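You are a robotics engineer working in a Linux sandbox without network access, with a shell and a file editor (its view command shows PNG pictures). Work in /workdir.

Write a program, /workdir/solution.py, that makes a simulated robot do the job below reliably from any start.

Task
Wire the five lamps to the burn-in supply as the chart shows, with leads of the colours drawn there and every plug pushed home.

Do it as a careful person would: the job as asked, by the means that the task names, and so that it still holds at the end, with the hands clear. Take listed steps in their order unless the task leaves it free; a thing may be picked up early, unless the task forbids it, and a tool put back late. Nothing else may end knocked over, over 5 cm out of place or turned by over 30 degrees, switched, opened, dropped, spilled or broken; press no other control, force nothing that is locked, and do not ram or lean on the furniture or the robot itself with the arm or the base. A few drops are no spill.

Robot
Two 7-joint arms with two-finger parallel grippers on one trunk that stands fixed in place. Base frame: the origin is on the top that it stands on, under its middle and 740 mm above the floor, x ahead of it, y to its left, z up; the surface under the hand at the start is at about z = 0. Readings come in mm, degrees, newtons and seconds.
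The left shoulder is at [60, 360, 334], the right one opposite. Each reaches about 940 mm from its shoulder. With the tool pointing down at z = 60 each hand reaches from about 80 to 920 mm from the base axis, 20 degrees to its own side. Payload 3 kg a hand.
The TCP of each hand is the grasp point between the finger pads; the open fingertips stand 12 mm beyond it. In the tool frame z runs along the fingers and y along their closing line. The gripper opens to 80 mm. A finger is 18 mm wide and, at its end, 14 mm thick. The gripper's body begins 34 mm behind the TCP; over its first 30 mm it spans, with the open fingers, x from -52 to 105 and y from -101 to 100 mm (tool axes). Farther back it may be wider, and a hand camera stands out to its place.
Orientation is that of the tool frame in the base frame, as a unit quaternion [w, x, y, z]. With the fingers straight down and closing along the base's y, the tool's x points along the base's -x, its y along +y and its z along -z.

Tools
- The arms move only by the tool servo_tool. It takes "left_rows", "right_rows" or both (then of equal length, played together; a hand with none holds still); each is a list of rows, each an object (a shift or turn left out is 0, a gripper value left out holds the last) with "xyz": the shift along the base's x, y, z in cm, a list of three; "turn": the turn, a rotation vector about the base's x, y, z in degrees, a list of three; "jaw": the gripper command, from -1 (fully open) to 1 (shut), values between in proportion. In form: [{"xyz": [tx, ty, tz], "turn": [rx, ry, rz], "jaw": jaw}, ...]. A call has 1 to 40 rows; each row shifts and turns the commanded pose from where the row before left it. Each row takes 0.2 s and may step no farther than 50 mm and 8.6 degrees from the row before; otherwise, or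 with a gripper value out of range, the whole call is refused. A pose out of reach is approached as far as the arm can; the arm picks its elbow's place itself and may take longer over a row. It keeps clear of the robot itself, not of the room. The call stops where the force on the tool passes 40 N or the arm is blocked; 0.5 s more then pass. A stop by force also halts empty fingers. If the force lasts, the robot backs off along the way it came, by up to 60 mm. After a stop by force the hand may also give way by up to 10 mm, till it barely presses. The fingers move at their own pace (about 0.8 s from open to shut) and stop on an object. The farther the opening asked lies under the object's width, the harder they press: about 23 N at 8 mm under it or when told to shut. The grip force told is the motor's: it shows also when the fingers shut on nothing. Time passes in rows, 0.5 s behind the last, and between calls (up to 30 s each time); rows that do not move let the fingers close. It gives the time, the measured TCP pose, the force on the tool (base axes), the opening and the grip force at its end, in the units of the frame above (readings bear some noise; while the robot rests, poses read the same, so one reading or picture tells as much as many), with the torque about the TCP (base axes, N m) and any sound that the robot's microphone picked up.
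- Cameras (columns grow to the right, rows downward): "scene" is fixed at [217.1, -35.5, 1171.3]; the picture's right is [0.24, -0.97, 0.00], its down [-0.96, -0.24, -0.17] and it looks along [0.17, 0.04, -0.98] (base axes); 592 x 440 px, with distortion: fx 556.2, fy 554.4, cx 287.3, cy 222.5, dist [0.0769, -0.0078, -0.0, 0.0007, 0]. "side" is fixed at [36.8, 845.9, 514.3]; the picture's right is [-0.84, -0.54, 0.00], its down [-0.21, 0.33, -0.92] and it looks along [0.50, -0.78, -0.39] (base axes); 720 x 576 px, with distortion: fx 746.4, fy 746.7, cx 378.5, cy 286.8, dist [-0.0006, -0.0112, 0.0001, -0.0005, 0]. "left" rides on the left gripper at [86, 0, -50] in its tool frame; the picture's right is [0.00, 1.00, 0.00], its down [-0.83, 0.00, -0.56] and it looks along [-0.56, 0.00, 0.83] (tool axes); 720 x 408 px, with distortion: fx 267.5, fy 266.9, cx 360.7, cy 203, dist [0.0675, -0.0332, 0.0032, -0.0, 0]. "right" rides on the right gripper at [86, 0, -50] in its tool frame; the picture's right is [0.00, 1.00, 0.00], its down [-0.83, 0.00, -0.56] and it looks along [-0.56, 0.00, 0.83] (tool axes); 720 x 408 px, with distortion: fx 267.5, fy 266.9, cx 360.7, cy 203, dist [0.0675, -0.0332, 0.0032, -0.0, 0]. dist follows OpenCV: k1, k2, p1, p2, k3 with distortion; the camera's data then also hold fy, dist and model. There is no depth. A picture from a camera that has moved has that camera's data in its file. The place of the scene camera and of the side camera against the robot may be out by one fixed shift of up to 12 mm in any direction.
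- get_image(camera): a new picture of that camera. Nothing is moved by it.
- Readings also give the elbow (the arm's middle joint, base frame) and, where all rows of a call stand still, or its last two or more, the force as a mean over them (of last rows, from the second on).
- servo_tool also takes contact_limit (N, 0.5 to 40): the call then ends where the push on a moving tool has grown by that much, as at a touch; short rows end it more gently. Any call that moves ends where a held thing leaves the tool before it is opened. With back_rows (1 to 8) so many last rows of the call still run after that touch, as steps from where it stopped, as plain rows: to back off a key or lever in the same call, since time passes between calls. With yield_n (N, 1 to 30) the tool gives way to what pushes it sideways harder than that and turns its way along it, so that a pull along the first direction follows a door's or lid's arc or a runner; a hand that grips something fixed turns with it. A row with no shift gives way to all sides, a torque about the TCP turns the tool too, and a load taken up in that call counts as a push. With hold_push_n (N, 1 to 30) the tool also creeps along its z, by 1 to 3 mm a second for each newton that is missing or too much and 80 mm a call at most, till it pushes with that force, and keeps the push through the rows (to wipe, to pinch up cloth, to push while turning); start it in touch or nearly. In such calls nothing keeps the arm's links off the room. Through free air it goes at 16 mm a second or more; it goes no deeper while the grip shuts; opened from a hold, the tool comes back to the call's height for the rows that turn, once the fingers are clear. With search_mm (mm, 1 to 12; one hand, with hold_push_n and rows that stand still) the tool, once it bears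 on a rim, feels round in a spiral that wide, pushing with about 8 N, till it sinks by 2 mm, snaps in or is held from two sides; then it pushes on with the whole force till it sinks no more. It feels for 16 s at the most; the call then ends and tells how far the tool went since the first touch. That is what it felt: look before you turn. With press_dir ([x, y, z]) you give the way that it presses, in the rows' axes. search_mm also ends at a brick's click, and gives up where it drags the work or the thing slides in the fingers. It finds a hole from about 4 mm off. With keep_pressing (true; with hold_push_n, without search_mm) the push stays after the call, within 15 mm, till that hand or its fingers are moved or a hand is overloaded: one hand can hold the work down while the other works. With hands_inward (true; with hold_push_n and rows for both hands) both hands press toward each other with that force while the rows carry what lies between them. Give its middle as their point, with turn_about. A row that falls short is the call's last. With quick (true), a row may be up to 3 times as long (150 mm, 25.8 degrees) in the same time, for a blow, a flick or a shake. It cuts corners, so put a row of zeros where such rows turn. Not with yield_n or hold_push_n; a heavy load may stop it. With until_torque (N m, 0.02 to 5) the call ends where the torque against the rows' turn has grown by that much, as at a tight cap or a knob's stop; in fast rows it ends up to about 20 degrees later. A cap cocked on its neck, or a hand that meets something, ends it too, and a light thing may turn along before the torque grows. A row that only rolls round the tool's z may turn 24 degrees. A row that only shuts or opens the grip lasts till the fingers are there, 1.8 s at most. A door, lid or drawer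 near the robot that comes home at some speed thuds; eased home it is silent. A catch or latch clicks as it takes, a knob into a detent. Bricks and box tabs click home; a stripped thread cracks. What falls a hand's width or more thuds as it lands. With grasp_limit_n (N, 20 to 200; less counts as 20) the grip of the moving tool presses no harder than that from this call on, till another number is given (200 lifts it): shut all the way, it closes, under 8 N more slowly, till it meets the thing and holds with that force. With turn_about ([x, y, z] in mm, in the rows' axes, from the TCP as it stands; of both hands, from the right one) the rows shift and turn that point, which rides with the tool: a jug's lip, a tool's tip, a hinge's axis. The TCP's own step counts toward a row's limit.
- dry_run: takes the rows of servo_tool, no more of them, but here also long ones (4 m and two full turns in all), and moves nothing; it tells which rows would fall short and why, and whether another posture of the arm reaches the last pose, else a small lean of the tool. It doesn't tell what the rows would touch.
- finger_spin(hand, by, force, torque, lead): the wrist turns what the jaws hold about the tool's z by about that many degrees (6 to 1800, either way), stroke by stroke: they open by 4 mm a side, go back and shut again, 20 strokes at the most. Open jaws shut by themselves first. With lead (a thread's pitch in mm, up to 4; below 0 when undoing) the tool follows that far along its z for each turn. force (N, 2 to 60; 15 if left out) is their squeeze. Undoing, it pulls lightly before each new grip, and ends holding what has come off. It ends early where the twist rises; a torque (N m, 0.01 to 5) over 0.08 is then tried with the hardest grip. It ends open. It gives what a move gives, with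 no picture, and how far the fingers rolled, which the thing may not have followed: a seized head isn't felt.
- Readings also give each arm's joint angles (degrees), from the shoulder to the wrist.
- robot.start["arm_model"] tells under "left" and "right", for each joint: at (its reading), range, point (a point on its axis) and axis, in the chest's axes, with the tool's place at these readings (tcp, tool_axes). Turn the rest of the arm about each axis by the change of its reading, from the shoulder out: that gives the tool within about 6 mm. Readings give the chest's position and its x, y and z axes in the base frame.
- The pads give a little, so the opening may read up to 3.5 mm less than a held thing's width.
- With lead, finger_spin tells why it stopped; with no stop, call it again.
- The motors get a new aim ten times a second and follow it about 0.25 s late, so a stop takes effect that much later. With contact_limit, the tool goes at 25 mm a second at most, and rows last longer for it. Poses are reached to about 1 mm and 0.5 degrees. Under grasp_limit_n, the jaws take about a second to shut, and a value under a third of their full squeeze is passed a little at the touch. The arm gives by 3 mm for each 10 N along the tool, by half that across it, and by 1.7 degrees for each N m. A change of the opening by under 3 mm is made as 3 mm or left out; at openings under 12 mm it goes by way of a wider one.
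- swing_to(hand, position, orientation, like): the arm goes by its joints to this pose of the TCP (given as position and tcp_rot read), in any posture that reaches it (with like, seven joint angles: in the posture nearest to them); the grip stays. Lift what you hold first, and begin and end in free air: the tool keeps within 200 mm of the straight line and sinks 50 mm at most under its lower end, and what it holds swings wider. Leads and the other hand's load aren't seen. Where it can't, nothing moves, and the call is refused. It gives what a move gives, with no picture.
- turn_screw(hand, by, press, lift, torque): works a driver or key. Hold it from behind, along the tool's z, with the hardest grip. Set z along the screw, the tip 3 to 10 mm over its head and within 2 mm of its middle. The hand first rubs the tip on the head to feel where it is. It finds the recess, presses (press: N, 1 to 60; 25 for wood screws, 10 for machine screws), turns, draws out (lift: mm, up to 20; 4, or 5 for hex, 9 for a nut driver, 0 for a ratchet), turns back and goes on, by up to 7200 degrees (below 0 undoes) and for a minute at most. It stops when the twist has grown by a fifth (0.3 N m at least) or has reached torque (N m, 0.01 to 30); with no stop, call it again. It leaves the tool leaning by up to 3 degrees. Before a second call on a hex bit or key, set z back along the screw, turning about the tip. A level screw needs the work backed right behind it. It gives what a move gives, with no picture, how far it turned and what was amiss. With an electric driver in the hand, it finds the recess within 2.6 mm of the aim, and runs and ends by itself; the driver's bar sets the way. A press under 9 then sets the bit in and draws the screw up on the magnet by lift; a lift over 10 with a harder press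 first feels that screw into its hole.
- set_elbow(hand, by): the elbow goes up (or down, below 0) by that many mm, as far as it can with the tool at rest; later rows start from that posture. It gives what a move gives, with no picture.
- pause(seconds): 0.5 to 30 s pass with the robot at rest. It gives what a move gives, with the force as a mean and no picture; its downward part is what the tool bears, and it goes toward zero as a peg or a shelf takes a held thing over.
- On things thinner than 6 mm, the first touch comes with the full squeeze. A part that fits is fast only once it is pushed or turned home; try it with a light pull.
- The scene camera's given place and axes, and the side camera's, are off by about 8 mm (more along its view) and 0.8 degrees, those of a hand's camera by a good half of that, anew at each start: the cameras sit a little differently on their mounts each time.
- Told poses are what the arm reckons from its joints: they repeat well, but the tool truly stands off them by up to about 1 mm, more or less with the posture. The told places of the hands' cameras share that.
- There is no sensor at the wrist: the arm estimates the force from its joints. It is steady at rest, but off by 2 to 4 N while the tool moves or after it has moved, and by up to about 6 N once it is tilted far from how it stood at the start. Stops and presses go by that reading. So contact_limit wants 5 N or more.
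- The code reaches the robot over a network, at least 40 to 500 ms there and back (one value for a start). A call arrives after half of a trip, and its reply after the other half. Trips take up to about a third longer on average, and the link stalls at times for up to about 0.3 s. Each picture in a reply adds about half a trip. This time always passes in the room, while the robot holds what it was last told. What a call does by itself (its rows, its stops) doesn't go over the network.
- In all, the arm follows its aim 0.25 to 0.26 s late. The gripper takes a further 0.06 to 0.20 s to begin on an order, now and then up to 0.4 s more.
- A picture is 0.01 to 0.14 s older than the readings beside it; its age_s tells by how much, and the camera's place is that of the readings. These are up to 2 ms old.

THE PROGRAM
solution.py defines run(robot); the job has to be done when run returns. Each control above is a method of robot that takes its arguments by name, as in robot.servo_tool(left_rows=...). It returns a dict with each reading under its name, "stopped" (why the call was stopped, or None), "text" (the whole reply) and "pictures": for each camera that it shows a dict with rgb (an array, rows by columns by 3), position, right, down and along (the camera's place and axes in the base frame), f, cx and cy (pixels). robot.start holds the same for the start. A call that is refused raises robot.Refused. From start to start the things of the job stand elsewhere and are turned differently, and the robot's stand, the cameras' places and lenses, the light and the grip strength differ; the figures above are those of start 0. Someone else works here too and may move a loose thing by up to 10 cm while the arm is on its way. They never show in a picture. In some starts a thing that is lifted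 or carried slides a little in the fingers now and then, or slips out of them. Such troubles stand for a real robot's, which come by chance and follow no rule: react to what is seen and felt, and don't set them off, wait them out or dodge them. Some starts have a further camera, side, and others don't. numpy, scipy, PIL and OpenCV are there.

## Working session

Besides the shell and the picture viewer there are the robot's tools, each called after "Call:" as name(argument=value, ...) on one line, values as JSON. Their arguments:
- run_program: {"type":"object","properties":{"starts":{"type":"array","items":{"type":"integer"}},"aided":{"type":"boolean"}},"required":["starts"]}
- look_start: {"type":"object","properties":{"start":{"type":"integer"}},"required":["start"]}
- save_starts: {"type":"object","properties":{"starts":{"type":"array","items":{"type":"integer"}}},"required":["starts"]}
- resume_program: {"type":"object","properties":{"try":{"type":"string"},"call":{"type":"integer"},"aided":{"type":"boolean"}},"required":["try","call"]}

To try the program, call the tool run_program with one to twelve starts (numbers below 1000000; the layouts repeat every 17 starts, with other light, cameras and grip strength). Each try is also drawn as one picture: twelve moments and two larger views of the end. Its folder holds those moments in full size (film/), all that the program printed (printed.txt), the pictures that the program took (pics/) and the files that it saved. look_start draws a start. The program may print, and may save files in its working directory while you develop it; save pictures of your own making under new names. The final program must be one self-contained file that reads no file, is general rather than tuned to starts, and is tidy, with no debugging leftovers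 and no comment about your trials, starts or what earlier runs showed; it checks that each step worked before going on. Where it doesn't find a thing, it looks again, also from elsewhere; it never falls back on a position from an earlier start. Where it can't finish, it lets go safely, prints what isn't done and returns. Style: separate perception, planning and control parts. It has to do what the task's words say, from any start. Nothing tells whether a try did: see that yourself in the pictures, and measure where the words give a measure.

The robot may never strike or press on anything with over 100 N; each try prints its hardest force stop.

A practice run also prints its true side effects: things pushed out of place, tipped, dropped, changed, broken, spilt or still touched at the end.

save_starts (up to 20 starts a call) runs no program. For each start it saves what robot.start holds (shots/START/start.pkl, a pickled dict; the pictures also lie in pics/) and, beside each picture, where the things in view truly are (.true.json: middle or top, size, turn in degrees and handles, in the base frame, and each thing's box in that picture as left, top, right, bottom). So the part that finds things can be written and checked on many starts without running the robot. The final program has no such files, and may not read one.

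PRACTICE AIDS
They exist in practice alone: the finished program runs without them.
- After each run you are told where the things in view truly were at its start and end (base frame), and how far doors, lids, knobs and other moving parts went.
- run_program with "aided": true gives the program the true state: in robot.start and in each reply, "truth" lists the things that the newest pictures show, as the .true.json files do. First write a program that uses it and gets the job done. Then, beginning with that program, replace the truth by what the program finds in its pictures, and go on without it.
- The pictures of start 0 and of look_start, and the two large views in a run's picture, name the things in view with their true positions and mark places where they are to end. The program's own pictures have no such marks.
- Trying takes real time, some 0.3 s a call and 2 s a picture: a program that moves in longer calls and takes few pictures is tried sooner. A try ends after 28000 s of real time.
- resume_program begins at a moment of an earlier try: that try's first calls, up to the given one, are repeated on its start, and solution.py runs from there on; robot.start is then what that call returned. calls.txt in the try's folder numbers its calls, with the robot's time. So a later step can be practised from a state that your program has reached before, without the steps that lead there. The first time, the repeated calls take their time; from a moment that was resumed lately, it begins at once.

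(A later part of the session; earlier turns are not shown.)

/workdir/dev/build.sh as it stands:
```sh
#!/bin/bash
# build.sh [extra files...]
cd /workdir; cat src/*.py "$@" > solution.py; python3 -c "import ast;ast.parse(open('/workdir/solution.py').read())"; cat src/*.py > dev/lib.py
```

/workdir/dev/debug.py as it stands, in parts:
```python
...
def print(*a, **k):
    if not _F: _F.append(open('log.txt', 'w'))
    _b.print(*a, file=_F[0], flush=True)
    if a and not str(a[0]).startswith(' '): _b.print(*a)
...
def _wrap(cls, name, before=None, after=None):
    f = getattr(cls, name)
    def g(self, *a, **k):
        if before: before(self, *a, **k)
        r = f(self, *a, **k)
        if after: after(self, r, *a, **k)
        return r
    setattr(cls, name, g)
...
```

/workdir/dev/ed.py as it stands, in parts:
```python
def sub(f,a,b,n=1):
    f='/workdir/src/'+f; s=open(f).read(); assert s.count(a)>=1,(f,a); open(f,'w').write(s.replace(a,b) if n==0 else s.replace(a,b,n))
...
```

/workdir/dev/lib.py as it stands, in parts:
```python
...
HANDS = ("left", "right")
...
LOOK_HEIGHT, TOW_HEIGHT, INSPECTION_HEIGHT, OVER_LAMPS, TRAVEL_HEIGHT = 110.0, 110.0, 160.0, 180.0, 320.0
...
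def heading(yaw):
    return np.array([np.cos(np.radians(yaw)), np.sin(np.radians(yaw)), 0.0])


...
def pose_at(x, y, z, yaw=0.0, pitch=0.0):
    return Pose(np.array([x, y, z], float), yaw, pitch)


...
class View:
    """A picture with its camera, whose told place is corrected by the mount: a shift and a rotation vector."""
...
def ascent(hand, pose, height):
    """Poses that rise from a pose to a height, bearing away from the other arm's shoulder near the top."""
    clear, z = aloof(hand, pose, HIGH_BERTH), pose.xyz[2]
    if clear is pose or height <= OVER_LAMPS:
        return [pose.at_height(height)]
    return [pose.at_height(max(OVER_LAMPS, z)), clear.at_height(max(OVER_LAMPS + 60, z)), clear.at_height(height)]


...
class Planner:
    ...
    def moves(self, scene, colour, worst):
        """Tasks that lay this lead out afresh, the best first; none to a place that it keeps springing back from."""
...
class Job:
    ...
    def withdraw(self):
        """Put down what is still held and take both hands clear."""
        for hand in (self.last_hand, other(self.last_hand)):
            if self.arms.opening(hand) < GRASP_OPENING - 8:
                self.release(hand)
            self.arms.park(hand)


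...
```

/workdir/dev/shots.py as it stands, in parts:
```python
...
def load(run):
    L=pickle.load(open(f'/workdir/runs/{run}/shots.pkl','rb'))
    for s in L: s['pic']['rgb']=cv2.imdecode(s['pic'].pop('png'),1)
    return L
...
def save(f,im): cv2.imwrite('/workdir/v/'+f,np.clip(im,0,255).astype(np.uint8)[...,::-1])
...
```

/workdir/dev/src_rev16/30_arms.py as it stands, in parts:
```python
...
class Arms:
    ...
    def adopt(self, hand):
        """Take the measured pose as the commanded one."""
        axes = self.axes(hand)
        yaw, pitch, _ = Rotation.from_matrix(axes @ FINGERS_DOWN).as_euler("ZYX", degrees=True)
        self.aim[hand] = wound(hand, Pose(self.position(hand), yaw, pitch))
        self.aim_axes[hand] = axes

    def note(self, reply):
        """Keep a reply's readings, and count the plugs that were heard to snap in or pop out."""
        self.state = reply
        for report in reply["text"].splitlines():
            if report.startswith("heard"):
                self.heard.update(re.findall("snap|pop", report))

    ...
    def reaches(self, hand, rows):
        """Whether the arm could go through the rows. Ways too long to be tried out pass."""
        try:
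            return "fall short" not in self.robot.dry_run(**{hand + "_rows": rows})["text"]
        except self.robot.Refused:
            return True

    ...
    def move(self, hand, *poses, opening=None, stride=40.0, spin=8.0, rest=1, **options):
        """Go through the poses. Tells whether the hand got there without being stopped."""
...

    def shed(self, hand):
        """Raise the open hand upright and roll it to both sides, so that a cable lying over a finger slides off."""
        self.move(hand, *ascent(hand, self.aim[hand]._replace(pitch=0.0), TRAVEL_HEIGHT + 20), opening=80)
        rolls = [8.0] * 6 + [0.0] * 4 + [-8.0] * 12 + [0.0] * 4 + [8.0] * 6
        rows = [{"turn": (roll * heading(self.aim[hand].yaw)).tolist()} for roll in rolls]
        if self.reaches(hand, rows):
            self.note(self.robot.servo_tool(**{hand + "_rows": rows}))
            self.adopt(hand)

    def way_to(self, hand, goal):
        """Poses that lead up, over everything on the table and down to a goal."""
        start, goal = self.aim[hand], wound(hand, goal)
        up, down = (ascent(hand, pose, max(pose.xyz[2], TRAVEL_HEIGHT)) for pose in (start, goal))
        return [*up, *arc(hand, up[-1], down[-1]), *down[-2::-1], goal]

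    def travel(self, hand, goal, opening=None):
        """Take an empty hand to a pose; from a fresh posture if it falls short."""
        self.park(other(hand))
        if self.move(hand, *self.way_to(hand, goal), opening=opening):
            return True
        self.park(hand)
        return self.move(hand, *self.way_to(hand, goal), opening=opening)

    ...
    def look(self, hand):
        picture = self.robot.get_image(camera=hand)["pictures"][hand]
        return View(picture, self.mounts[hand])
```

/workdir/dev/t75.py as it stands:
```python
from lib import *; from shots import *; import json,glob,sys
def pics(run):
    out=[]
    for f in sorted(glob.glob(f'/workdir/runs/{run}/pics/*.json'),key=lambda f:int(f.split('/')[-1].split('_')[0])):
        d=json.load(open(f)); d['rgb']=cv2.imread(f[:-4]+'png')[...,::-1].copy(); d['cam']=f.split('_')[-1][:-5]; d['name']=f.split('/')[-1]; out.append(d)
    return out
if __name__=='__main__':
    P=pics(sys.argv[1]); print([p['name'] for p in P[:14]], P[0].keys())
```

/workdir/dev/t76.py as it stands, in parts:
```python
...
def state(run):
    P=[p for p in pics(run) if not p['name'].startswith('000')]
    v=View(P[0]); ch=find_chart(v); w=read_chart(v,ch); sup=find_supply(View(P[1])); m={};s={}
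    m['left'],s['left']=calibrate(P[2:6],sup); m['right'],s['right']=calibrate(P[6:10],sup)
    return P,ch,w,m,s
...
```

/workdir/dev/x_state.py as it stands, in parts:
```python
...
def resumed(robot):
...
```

View /workdir/v/a.png

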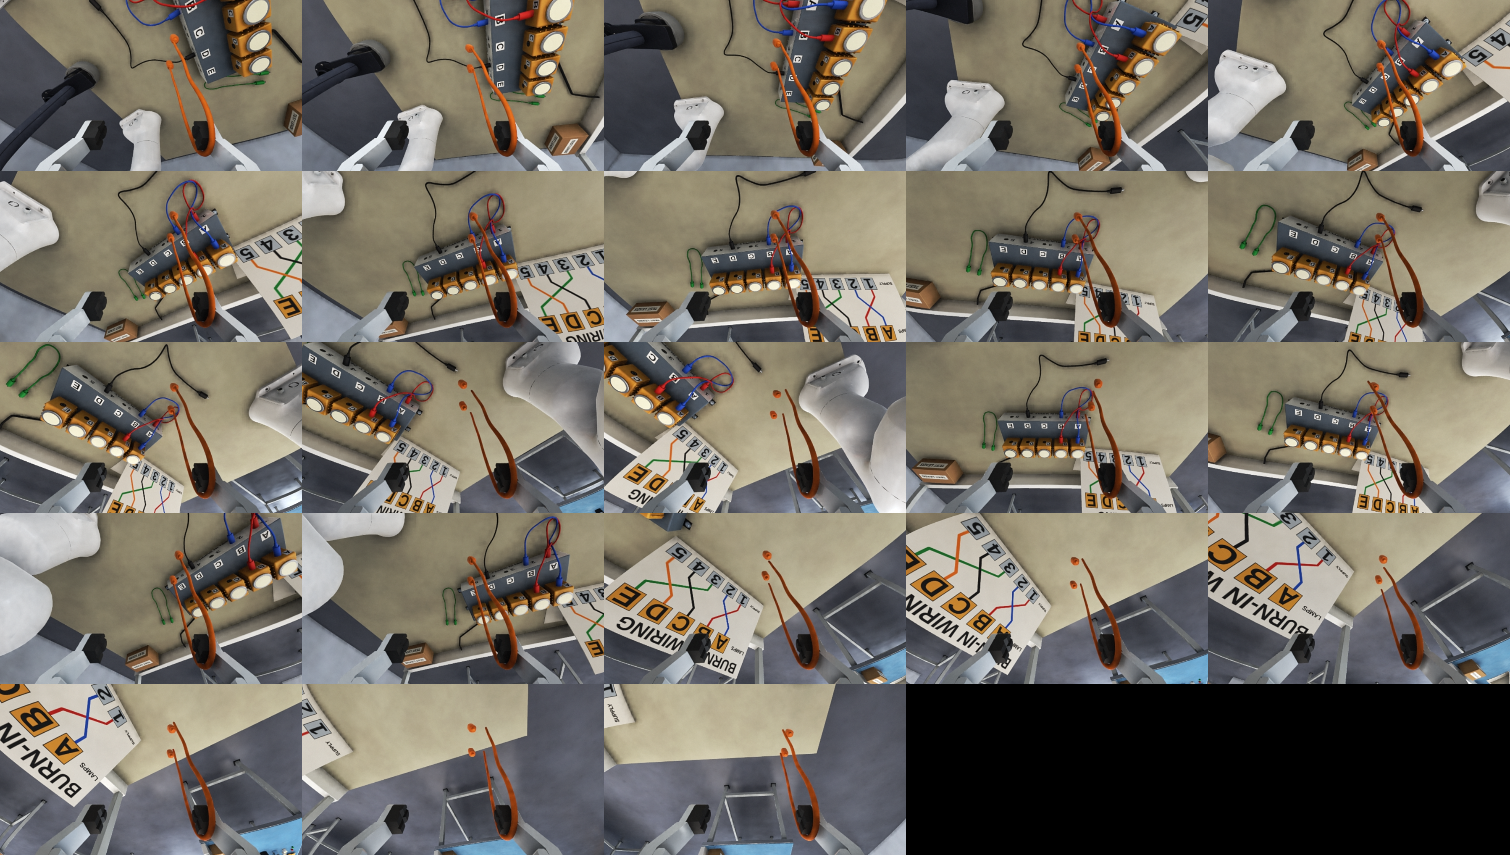

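```bash
cd /workdir/dev; cat > t90.py <<'EOF'
from t75 import *
def score(first, second):
    row, column = int(first.finger_row), int(first.centre[0])
    a, b = (cv2.Sobel(cv2.GaussianBlur(v.rgb.astype(np.float32), (0, 0), 2.0), -1, 1, 0, scale=1/8)[row - 45:row - 5, column - 190:column + 190] for v in (first, second))
    shared = np.minimum(np.abs(a), np.abs(b)) * (a * b > 0)
    return np.quantile(shared.max(axis=(1, 2)), [0.1, 0.25, 0.5])
L=load('068_start367'); V=[View(s['pic']) for s in L]
np.set_printoptions(precision=1,suppress=True)
def black(v):
    p=dict(v.picture); r=p['rgb'].astype(float); m=np.clip(((r[...,0]-r[...,2])/(r[...,0]+5)-0.45)/0.3,0,1)*(r[...,1]<0.62*r[...,0]+0)
    m=cv2.GaussianBlur(m,(0,0),.7)[...,None]; p['rgb']=(r*(1-m)+m*22).astype(np.uint8); return View(p)
pairs=list(zip(V[:10],V[1:11]))+list(zip(V[11::2],V[12::2]))
for a,b in pairs: print(score(a,b),score(black(a),black(b)))
save('a.png',black(V[13]).rgb)
neg=[]
for run in ['066_start%d'%k for k in (357,358,359,360,361,362,363,364,365,366,368)]:
    P=[p for p in pics(run) if p['cam'] in HANDS]
    for h in HANDS:
        Q=[View(p) for p in P if p['cam']==h and p['position'][2]>300]
        neg+=[score(a,b) for a,b in zip(Q,Q[1:]) if np.abs(a.axes-b.axes).max()>.2]
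neg=np.array(neg); print(len(neg)); print(np.quantile(neg,[.5,.9,.99,1],axis=0))
EOF
python3 t90.py
```

```text
[11.7 11.9 12.2] [18.  18.2 18.5]
[ 8.5 10.2 11.2] [ 7.6  9.5 10.5]
[11.7 12.8 14.1] [11.7 12.4 12.8]
[12.3 13.1 15.1] [15.3 20.3 22.8]
[16.5 18.8 25.2] [23.7 25.9 29.5]
[18.6 21.1 27.9] [23.9 27.8 31.7]
[12.9 15.5 19.7] [18.5 20.4 23.5]
[14.1 16.3 18.7] [19.2 21.2 22.2]
[18.3 18.6 19. ] [22.4 22.9 23.4]
[20.5 20.7 20.9] [24.2 24.5 24.9]
[ 8.8  9.4 10. ] [ 9.1  9.6 11.2]
[13.1 16.3 19.4] [13.2 17.1 19.4]
[ 9.3 10.2 11.6] [12.  12.9 13.6]
[14.4 17.6 19.9] [14.7 18.1 21.2]
[14.6 15.3 16.3] [14.1 14.9 16.3]
[ 9.7 10.2 11.1] [ 9.3 10.  10.9]
315
[[ 2.9  3.8  5.6]
 [ 5.3  6.5  8.9]
 [10.8 14.5 17.4]
 [17.9 20.4 22.5]]
```

```bash
cd /workdir/dev; sed -i 's/    return np.quantile(shared.max(axis=(1, 2)), \[0.1, 0.25, 0.5\])/    return np.array([np.quantile(maximum_filter1d(shared.max(axis=2), w, axis=1), q, axis=0).max() for w,q in ((21,.1),(31,.1),(21,.25),(13,.25))])/' t90.py; python3 t90.py; grep -n "^def \|^class " ../src/13_leads.py
```

```text
[11.6 11.6 11.8 11.7] [18.  18.  18.2 18.1]
[8.5 8.5 8.9 8.6] [7.6 7.6 9.4 8.7]
[10.7 10.7 12.6 12.6] [11.  11.7 11.8 11. ]
[11.6 11.6 12.3 12.3] [15.3 15.3 19.7 18.6]
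[16.5 16.5 18.1 18.1] [22.9 22.9 23.2 23.2]
[12.9 12.9 13.6 13.6] [20.2 20.2 21.4 20.1]
[12.9 12.9 15.1 14.4] [18.5 18.5 19.4 18.9]
[13.7 14.1 16.3 14.7] [18.8 18.8 20.9 18.4]
[17.6 17.9 18.2 17.9] [22.4 22.4 22.9 22.7]
[20.2 20.3 20.5 20.4] [24.1 24.1 24.5 24.4]
[6.8 6.8 7.1 5.7] [6.8 6.9 7.1 5.7]
[ 9.4  9.7 12.  12. ] [ 8.9  9.9 11.9 11.9]
[8.4 9.  9.3 9. ] [11.  11.5 12.2 12.2]
[11.6 12.  12.4 12.4] [11.6 13.6 12.4 12.4]
[14.3 14.3 14.7 14.7] [13.9 13.9 14.2 14.2]
[ 9.7  9.7 10.2 10.2] [ 9.3  9.3 10.  10. ]
315
[[ 1.8  2.   2.5  2.4]
 [ 3.2  3.7  4.5  4.2]
 [ 4.9  7.   9.1  8.3]
 [ 7.   7.4 12.5 11.5]]
4:def plug_template(sight):
20:class TableMap:
87:def socket_map(view, supply):
93:def stand_out(maps, supply, socket, colour):
```

```bash
cd /workdir; sed -n 85,135p src/13_leads.py; python3 - <<'EOF'
exec(open('/workdir/dev/ed.py').read())
sub('13_leads.py','''def socket_map(view, supply):''','''def hangs_from_fingers(first, second):
    """Whether a cable hangs from a hand: just beyond the fingertips, its edges stay put while the background moves."""
    row, column = int(first.finger_row), int(first.centre[0])
    one, two = (np.gradient(cv2.GaussianBlur(view.rgb.astype(np.float32), (0, 0), 2.0), axis=1)
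                [row - 45:row - 5, column - 190:column + 190] for view in (first, second))
    shared = (np.minimum(np.abs(one), np.abs(two)) * (one * two > 0)).max(axis=2)
    return np.quantile(maximum_filter1d(shared, 21, axis=1), 0.1, axis=0).max() > 4.5


def socket_map(view, supply):''')
sub('30_arms.py','''    def shed(self, hand):
        """Raise the open hand upright and roll it to both sides, so that a cable lying over a finger slides off."""
        self.move(hand, *ascent(hand, self.aim[hand]._replace(pitch=0.0), TRAVEL_HEIGHT + 20), opening=80)
        rolls = [8.0] * 6 + [0.0] * 4 + [-8.0] * 12 + [0.0] * 4 + [8.0] * 6
        rows = [{"turn": (roll * heading(self.aim[hand].yaw)).tolist()} for roll in rolls]
        if self.reaches(hand, rows):
            self.note(self.robot.servo_tool(**{hand + "_rows": rows}))
            self.adopt(hand)
''','''    def roll(self, hand, degrees):
        """Roll the hand to both sides, if the arm can, so that a cable lying over a finger slides off."""
        axis, rolls = heading(self.aim[hand].yaw), np.repeat([8.0, 0.0, -8.0], [degrees // 8, 4, degrees // 8])
        sides = [[{"turn": (side * roll * axis).tolist()} for roll in rolls] for side in (1, -1)]
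        if all(self.reaches(hand, rows) for rows in sides):
            for rows in sides:
                self.note(self.robot.servo_tool(**{hand + "_rows": rows}))
            self.adopt(hand)

    def trails_lead(self, hand):
        """Whether a lead is seen to hang from the hand, which turns a little for that."""
        first, pose = self.look(hand), self.aim[hand]
        self.move(hand, pose._replace(yaw=pose.yaw - np.copysign(24, pose.yaw)), rest=2)
        return hangs_from_fingers(first, self.look(hand))

    def shed(self, hand):
        """Raise the open hand and rid it of any lead. One that clings is tipped off where there is room for that."""
        self.move(hand, *ascent(hand, self.aim[hand]._replace(pitch=0.0), TRAVEL_HEIGHT + 20), opening=80)
        self.roll(hand, 48)
        for degrees in (72, 88):
            if not self.trails_lead(hand):
                break
            self.move(hand, *self.way_to(hand, pose_at(250, 0, 380)))
            self.roll(hand, degrees)
''')
EOF
cat >> dev/debug.py <<'EOF'
_wrap(Arms, "trails_lead", after=lambda s, r, hand: r and print("TRAILS", hand))
EOF
cat > dev/x_shed.py <<'EOF'


def run(robot):
    job = resumed(robot); arms = job.arms
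    arms.shed("left")
    arms.look("left")
    for hand in HANDS:
        arms.travel(hand, pose_at(250, 0, 380))
        for degrees in (72, 88):
            print(hand, degrees); arms.roll(hand, degrees); print(arms.aim[hand], arms.state[hand + "_elbow"])
    job.last_hand = "right"
    job.withdraw()
EOF
dev/build.sh dev/x_state.py dev/x_shed.py dev/debug.py
```

```text
def socket_map(view, supply):
    """A map of the plane in which the supply's plugs lie."""
    corners = supply.world(box((-90, -200, 0), (-4, 200, 0)))
    return TableMap(view, corners.min(axis=0), corners.max(axis=0), 0.5, [], SOCKETS["supply"][0, 2])


def stand_out(maps, supply, socket, colour):
    """How far a plug stands out of its socket, told by where its body's flanks end; None if they don't show.

    Its own cable, where that passes over it, makes it look longer. So only the shortest readings count, and a long
    one doesn't where that cable shows beside the plug.
    """
    backs, gaps = np.arange(-6.0, 12.0, 0.1), []
    for table, side in product(maps, (1, -1)):
        _, across, height = supply.local(table.eye) - socket
        flanks = side * (PLUG_RADIUS + np.array([-1.3, 4.5])) * np.hypot(across, height) / height
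        strip, outer = (supply.world(socket + lattice(-2 * PLUG_FRONT - backs, (flank,), (0,))) for flank in flanks)
        own, beside = (table.values(table.layers[colour], points) for points in (strip, outer))
        foreign = np.max([table.values(table.shadowless[lead], strip) for lead in COLOURS if lead != colour], axis=0)
        hidden = maximum_filter1d(foreign, 25) > 0.5
        edge = np.argmax((own < 0.5) & ~hidden)
        sharp = not hidden[edge - 1] and own[edge:edge + 15].min() < 0.2
        crossed = backs[edge] > HOME_GAP and beside[:edge + 15].max() > 0.5
        if abs(across) < height and backs[edge] > -3 and sharp and not crossed:
            gaps.append(backs[edge])
    return float(np.median([gap for gap in gaps if gap < min(gaps) + 2.5])) if len(gaps) > 1 else None
```

Call:
resume_program(try="066_start367", call=203)

```text
start 367: the program ran to its end; ended at 825 s after 37 calls; force stops 0; side effects: none; picture: runs/069_start367/film.png
truly, at the start (base frame, mm): red lead middle [407.0, 241.0, 3.0]; red plug middle [520.0, 290.0, 7.0], turned -87.0 degrees; red plug middle [522.0, 246.0, 7.0], turned -87.0 degrees; blue lead middle [280.0, 275.0, 4.0]; blue plug middle [387.0, 329.0, 7.0], turned -70.0 degrees; blue plug middle [400.0, 288.0, 7.0], turned -74.0 degrees; green lead middle [463.0, -309.0, 3.0]; green plug middle [582.0, -328.0, 7.0], turned -110.0 degrees; green plug middle [567.0, -370.0, 7.0], turned -110.0 degrees; black lead middle [340.0, 352.0, 3.0]; black plug middle [433.0, 428.0, 7.0], turned -61.0 degrees; black plug middle [455.0, 390.0, 7.0], turned -61.0 degrees; orange lead middle [374.0, -275.0, 4.0]; orange plug middle [491.0, -314.0, 7.0], turned -128.0 degrees; orange plug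 middle [464.0, -348.0, 7.0], turned -128.0 degrees; wiring chart middle [692.0, 317.0, 133.0], turned -96.0 degrees
truly, at the end (base frame, mm): red lead middle [337.0, 83.0, 42.0]; red plug middle [446.0, 15.0, 98.0], turned 90.0 degrees; red plug middle [366.0, 80.0, 40.0], turned -90.0 degrees; blue lead middle [323.0, 76.0, 43.0]; blue plug middle [446.0, 80.0, 98.0], turned 90.0 degrees; blue plug middle [366.0, 15.0, 40.0], turned -90.0 degrees; green lead middle [463.0, -309.0, 3.0]; green plug middle [582.0, -328.0, 7.0], turned -110.0 degrees; green plug middle [567.0, -370.0, 7.0], turned -110.0 degrees; black lead middle [230.0, -33.0, 12.0]; black plug middle [366.0, -115.0, 40.0], turned -90.0 degrees; black plug middle [199.0, 141.0, 7.0], turned -169.0 degrees; orange lead middle [184.0, -126.0, 6.0]; orange plug middle [180.0, -12.0, 7.0], turned -32.0 degrees; orange plug middle [258.0, -18.0, 9.0], turned -29.0 degrees
TRAILS left
left 72
Pose(xyz=array([249.4,  -0. , 380.2]), yaw=0.22964117319665434, pitch=0.22872261463001295) [-80.1, 346.1, 629.0]
left 88
Pose(xyz=array([249.9,   0.3, 380.1]), yaw=0.34423199959840645, pitch=0.2284922899840604) [-79.0, 346.2, 628.9]
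right 72
Pose(xyz=array([249.7,   0.5, 381. ]), yaw=-0.00022918243053737797, pitch=-0.11459106246459683) [-118.0, -309.0, 603.0]
right 88
Pose(xyz=array([250.3,   0.6, 380.6]), yaw=0.11459106246552864, pitch=-0.00022918197214323452) [-40.9, -377.1, 644.0]
real time 34 cpu 1
```

```bash
cd /workdir; cut -c1-230 runs/069_start367/log.txt
```

```text
  #1 servo l t=730 p=[275.9, -18.5, 339.6] F=[1.9, 1.9, 0.7] w=79.6 j=[33, -22, 26, 138, 10, 62, -68]
  #2 dry every row is in reach
  #3 dry every row is in reach
  #4 servo l t=735 p=[276.0, -18.3, 340.5] F=[-0.4, 0.5, 1.4] w=79.6 j=[34, -22, 25, 138, 10, 62, -68]
  #5 servo l t=739 p=[276.0, -18.6, 339.8] F=[0.1, -0.5, 2.7] w=79.6 j=[34, -22, 25, 138, 10, 62, -68]
  #6 image left shot0
  #7 servo l t=741 p=[275.8, -18.8, 339.5] F=[-0.7, -0.1, 0.6] w=79.6 j=[30, -22, 28, 138, 12, 62, -45]
  #8 image left shot1
TRAILS left
  #9 servo l t=746 p=[250.0, -0.1, 379.7] F=[1.3, 0.1, 0.9] w=79.6 j=[14, -36, 41, 137, 24, 73, 42]
  #10 dry every row is in reach
  #11 dry every row is in reach
  #12 servo l t=752 p=[250.2, -0.6, 380.1] F=[1.3, 0.7, 1.9] w=79.6 j=[12, -37, 42, 137, 25, 74, 41] heard: thud
  #13 servo l t=757 p=[249.9, -0.2, 380.4] F=[0.2, -1.0, 0.4] w=79.6 j=[15, -36, 40, 137, 23, 73, 42]
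  #14 image left shot2
  #15 servo l t=759 p=[249.5, -0.2, 380.3] F=[0.6, 2.0, 1.2] w=79.6 j=[21, -34, 36, 138, 20, 72, 21]
  #16 image left shot3
  #17 image left shot4
  #18 servo l t=762 p=[249.6, -0.2, 380.0] F=[1.3, -0.1, 2.8] w=79.6 j=[15, -36, 40, 138, 24, 73, 42]
left 72
  #19 dry every row is in reach
  #20 dry every row is in reach
  #21 servo l t=768 p=[249.6, -0.2, 380.1] F=[-0.6, 0.0, 1.8] w=79.6 j=[13, -37, 41, 138, 25, 73, 41]
  #22 servo l t=773 p=[249.4, -0.0, 380.2] F=[0.1, 1.2, 3.0] w=79.6 j=[16, -35, 39, 137, 22, 73, 43]
Pose(xyz=array([249.4,  -0. , 380.2]), yaw=0.22964117319665434, pitch=0.22872261463001295) [-80.1, 346.1, 629.0]
left 88
  #23 dry every row is in reach
  #24 dry every row is in reach
  #25 servo l t=780 p=[249.9, -0.0, 380.6] F=[1.0, 0.1, 0.4] w=79.6 j=[13, -37, 42, 137, 25, 74, 40]
  #26 servo l t=786 p=[249.9, 0.3, 380.1] F=[0.2, 1.7, 1.8] w=79.6 j=[16, -35, 39, 137, 22, 73, 43]
Pose(xyz=array([249.9,   0.3, 380.1]), yaw=0.34423199959840645, pitch=0.2284922899840604) [-79.0, 346.2, 628.9]
  #27 swing l t=789 p=[169.5, 770.2, 560.2] F=[-0.5, 1.9, 2.5] w=79.6 j=[-72, -22, -2, 108, -1, 94, -44]
  #28 servo r t=797 p=[249.6, 0.6, 380.7] F=[1.6, 1.3, -0.1] w=80.0 j=[-14, -60, 56, 134, 46, 89, 22]
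right 72
  #29 dry every row is in reach
  #30 dry every row is in reach
  #31 servo r t=803 p=[250.0, 0.8, 381.5] F=[0.3, 2.8, 0.6] w=80.0 j=[-13, -58, 56, 135, 44, 88, 24]
  #32 servo r t=808 p=[249.7, 0.5, 381.0] F=[1.3, 1.9, 0.5] w=80.0 j=[3, -43, 48, 137, 31, 77, 35]
Pose(xyz=array([249.7,   0.5, 381. ]), yaw=-0.00022918243053737797, pitch=-0.11459106246459683) [-118.0, -309.0, 603.0]
right 88
  #33 dry every row is in reach
  #34 dry every row is in reach
  #35 servo r t=814 p=[249.8, 0.8, 380.5] F=[1.2, 1.9, 0.1] w=80.0 j=[6, -41, 47, 137, 30, 76, 37]
  #36 servo r t=821 p=[250.3, 0.6, 380.6] F=[0.4, 0.6, 0.4] w=80.0 j=[31, -30, 27, 138, 14, 70, 50]
Pose(xyz=array([250.3,   0.6, 380.6]), yaw=0.11459106246552864, pitch=-0.00022918197214323452) [-40.9, -377.1, 644.0]
  #37 swing r t=825 p=[170.1, -769.9, 559.5] F=[0.9, 0.8, -1.4] w=80.0 j=[-71, -22, -3, 108, -1, 94, -44]
real time 34 cpu 1
```

```bash
cd /workdir; sed -i 's/pose_at(250, 0, 380)/pose_at(265, 0, 265)/' src/30_arms.py dev/x_shed.py; dev/build.sh dev/x_state.py dev/x_shed.py dev/debug.py
```

```text
(no output)
```

Call:
resume_program(try="066_start367", call=203)

```text
start 367: the program ran to its end; ended at 830 s after 39 calls; force stops 0; side effects: none; picture: runs/070_start367/film.png
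truly, at the start (base frame, mm): red lead middle [407.0, 241.0, 3.0]; red plug middle [520.0, 290.0, 7.0], turned -87.0 degrees; red plug middle [522.0, 246.0, 7.0], turned -87.0 degrees; blue lead middle [280.0, 275.0, 4.0]; blue plug middle [387.0, 329.0, 7.0], turned -70.0 degrees; blue plug middle [400.0, 288.0, 7.0], turned -74.0 degrees; green lead middle [463.0, -309.0, 3.0]; green plug middle [582.0, -328.0, 7.0], turned -110.0 degrees; green plug middle [567.0, -370.0, 7.0], turned -110.0 degrees; black lead middle [340.0, 352.0, 3.0]; black plug middle [433.0, 428.0, 7.0], turned -61.0 degrees; black plug middle [455.0, 390.0, 7.0], turned -61.0 degrees; orange lead middle [374.0, -275.0, 4.0]; orange plug middle [491.0, -314.0, 7.0], turned -128.0 degrees; orange plug middle [464.0, -348.0, 7.0], turned -128.0 degrees; wiring chart middle [692.0, 317.0, 133.0], turned -96.0 degrees
truly, at the end (base frame, mm): red lead middle [337.0, 83.0, 41.0]; red plug middle [446.0, 15.0, 98.0], turned 90.0 degrees; red plug middle [366.0, 80.0, 40.0], turned -90.0 degrees; blue lead middle [323.0, 76.0, 43.0]; blue plug middle [446.0, 80.0, 98.0], turned 90.0 degrees; blue plug middle [366.0, 15.0, 40.0], turned -90.0 degrees; green lead middle [463.0, -309.0, 3.0]; green plug middle [582.0, -328.0, 7.0], turned -110.0 degrees; green plug middle [567.0, -370.0, 7.0], turned -110.0 degrees; black lead middle [230.0, -37.0, 9.0]; black plug middle [366.0, -115.0, 40.0], turned -90.0 degrees; black plug middle [204.0, 136.0, 7.0], turned -169.0 degrees; orange lead middle [165.0, -92.0, 7.0]; orange plug middle [216.0, -5.0, 9.0], turned -68.0 degrees; orange plug middle [271.0, -13.0, 7.0], turned -53.0 degrees
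TRAILS left
left 72
Pose(xyz=array([265. ,   0.1, 265.3]), yaw=0.4584783775651715, pitch=0.1141312139069247) [-34.9, 322.9, 644.0]
left 88
Pose(xyz=array([265. ,  -0.3, 265.1]), yaw=0.45859433936466587, pitch=0.22872055615877684) [-34.0, 321.8, 643.9]
right 72
Pose(xyz=array([265.7,  -0.1, 265.1]), yaw=2.1316282072803006e-14, pitch=0.0) [-1.0, -345.9, 655.1]
right 88
Pose(xyz=array([266.2,   0.5, 265.3]), yaw=-0.4587038801350687, pitch=-0.11321359043784089) [3.2, -346.9, 654.9]
real time 31 cpu 1
```

```bash
cd /workdir; cut -c1-230 runs/070_start367/log.txt
```

```text
  #1 servo l t=730 p=[275.9, -18.5, 339.6] F=[1.9, 1.9, 0.7] w=79.6 j=[33, -22, 26, 138, 10, 62, -68]
  #2 dry every row is in reach
  #3 dry every row is in reach
  #4 servo l t=735 p=[276.0, -18.3, 340.5] F=[-0.4, 0.5, 1.4] w=79.6 j=[34, -22, 25, 138, 10, 62, -68]
  #5 servo l t=739 p=[276.0, -18.6, 339.8] F=[0.1, -0.5, 2.7] w=79.6 j=[34, -22, 25, 138, 10, 62, -68]
  #6 image left shot0
  #7 servo l t=741 p=[275.8, -18.8, 339.5] F=[-0.7, -0.1, 0.6] w=79.6 j=[30, -22, 28, 138, 12, 62, -45]
  #8 image left shot1
TRAILS left
  #9 servo l t=746 p=[264.3, 0.5, 265.6] F=[0.9, 0.6, -0.1] w=79.6 j=[13, -26, 47, 148, 24, 53, 42]
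  #10 dry every row is in reach
  #11 dry every row is in reach
  #12 servo l t=752 p=[264.3, 0.2, 266.0] F=[-0.5, 1.8, 3.4] w=79.6 j=[10, -28, 50, 148, 26, 54, 40]
  #13 servo l t=757 p=[264.7, 0.4, 265.7] F=[0.0, 0.0, 2.1] w=79.6 j=[14, -25, 46, 148, 23, 53, 43]
  #14 image left shot2
  #15 servo l t=759 p=[264.6, 0.1, 266.0] F=[0.4, -1.0, 2.1] w=79.6 j=[19, -24, 42, 148, 20, 52, 21]
  #16 image left shot3
  #17 image left shot4
  #18 servo l t=763 p=[264.9, -0.1, 265.4] F=[0.3, 1.3, 0.7] w=79.6 j=[13, -26, 47, 148, 24, 53, 43]
left 72
  #19 dry every row is in reach
  #20 dry every row is in reach
  #21 servo l t=768 p=[264.8, -0.4, 265.4] F=[-1.2, 1.1, 0.8] w=79.6 j=[10, -28, 50, 148, 26, 54, 40]
  #22 servo l t=774 p=[265.0, 0.1, 265.3] F=[0.2, 0.2, 2.2] w=79.6 j=[14, -25, 46, 148, 23, 53, 43]
Pose(xyz=array([265. ,   0.1, 265.3]), yaw=0.4584783775651715, pitch=0.1141312139069247) [-34.9, 322.9, 644.0]
left 88
  #23 dry every row is in reach
  #24 dry every row is in reach
  #25 servo l t=780 p=[264.7, -0.7, 265.6] F=[0.4, 1.2, 1.3] w=79.6 j=[10, -28, 50, 148, 26, 54, 40]
  #26 servo l t=786 p=[265.0, -0.3, 265.1] F=[-0.2, -0.2, 1.5] w=79.6 j=[14, -25, 46, 148, 23, 53, 43]
Pose(xyz=array([265. ,  -0.3, 265.1]), yaw=0.45859433936466587, pitch=0.22872055615877684) [-34.0, 321.8, 643.9]
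  #27 servo l t=788 p=[264.7, -0.5, 340.7] F=[0.0, 0.0, 0.7] w=79.6 j=[16, -32, 40, 141, 22, 65, 42]
  #28 swing l t=791 p=[169.4, 770.3, 560.2] F=[1.4, 0.1, 2.1] w=79.6 j=[-71, -22, -3, 108, -1, 94, -44]
  #29 servo r t=799 p=[265.8, 0.9, 265.1] F=[0.8, 0.1, 1.2] w=80.0 j=[-14, -53, 69, 144, 52, 71, 21]
right 72
  #30 dry every row is in reach
  #31 dry every row is in reach
  #32 servo r t=805 p=[265.5, 0.4, 264.9] F=[-0.7, 1.2, -0.7] w=80.0 j=[-12, -50, 68, 145, 49, 69, 23]
  #33 servo r t=812 p=[265.7, -0.1, 265.1] F=[-2.0, 1.5, -1.4] w=80.0 j=[30, -21, 31, 148, 14, 50, 50]
Pose(xyz=array([265.7,  -0.1, 265.1]), yaw=2.1316282072803006e-14, pitch=0.0) [-1.0, -345.9, 655.1]
right 88
  #34 dry every row is in reach
  #35 dry every row is in reach
  #36 servo r t=818 p=[265.3, 0.3, 265.4] F=[0.1, -0.2, 0.1] w=80.0 j=[32, -20, 29, 148, 12, 51, 51]
  #37 servo r t=824 p=[266.2, 0.5, 265.3] F=[-0.6, 2.1, -0.7] w=80.0 j=[31, -20, 29, 148, 13, 50, 51]
Pose(xyz=array([266.2,   0.5, 265.3]), yaw=-0.4587038801350687, pitch=-0.11321359043784089) [3.2, -346.9, 654.9]
  #38 servo r t=826 p=[265.5, 0.3, 339.7] F=[-0.1, -0.8, -0.1] w=80.0 j=[31, -26, 27, 142, 13, 63, 50]
  #39 swing r t=829 p=[169.9, -770.2, 560.0] F=[2.4, 1.8, 0.3] w=80.0 j=[-72, -22, -3, 108, -1, 94, -44]
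real time 31 cpu 1
```

```bash
cd /workdir; dev/build.sh; awk 'length>120' solution.py | wc -l; wc -l solution.py; python3 -m pyflakes solution.py 2>&1 | head; cp solution.py dev/final_rev17.py; cp -r src dev/src_rev17
```

```text
0
1741 solution.py
python3.13: No module named pyflakes
```

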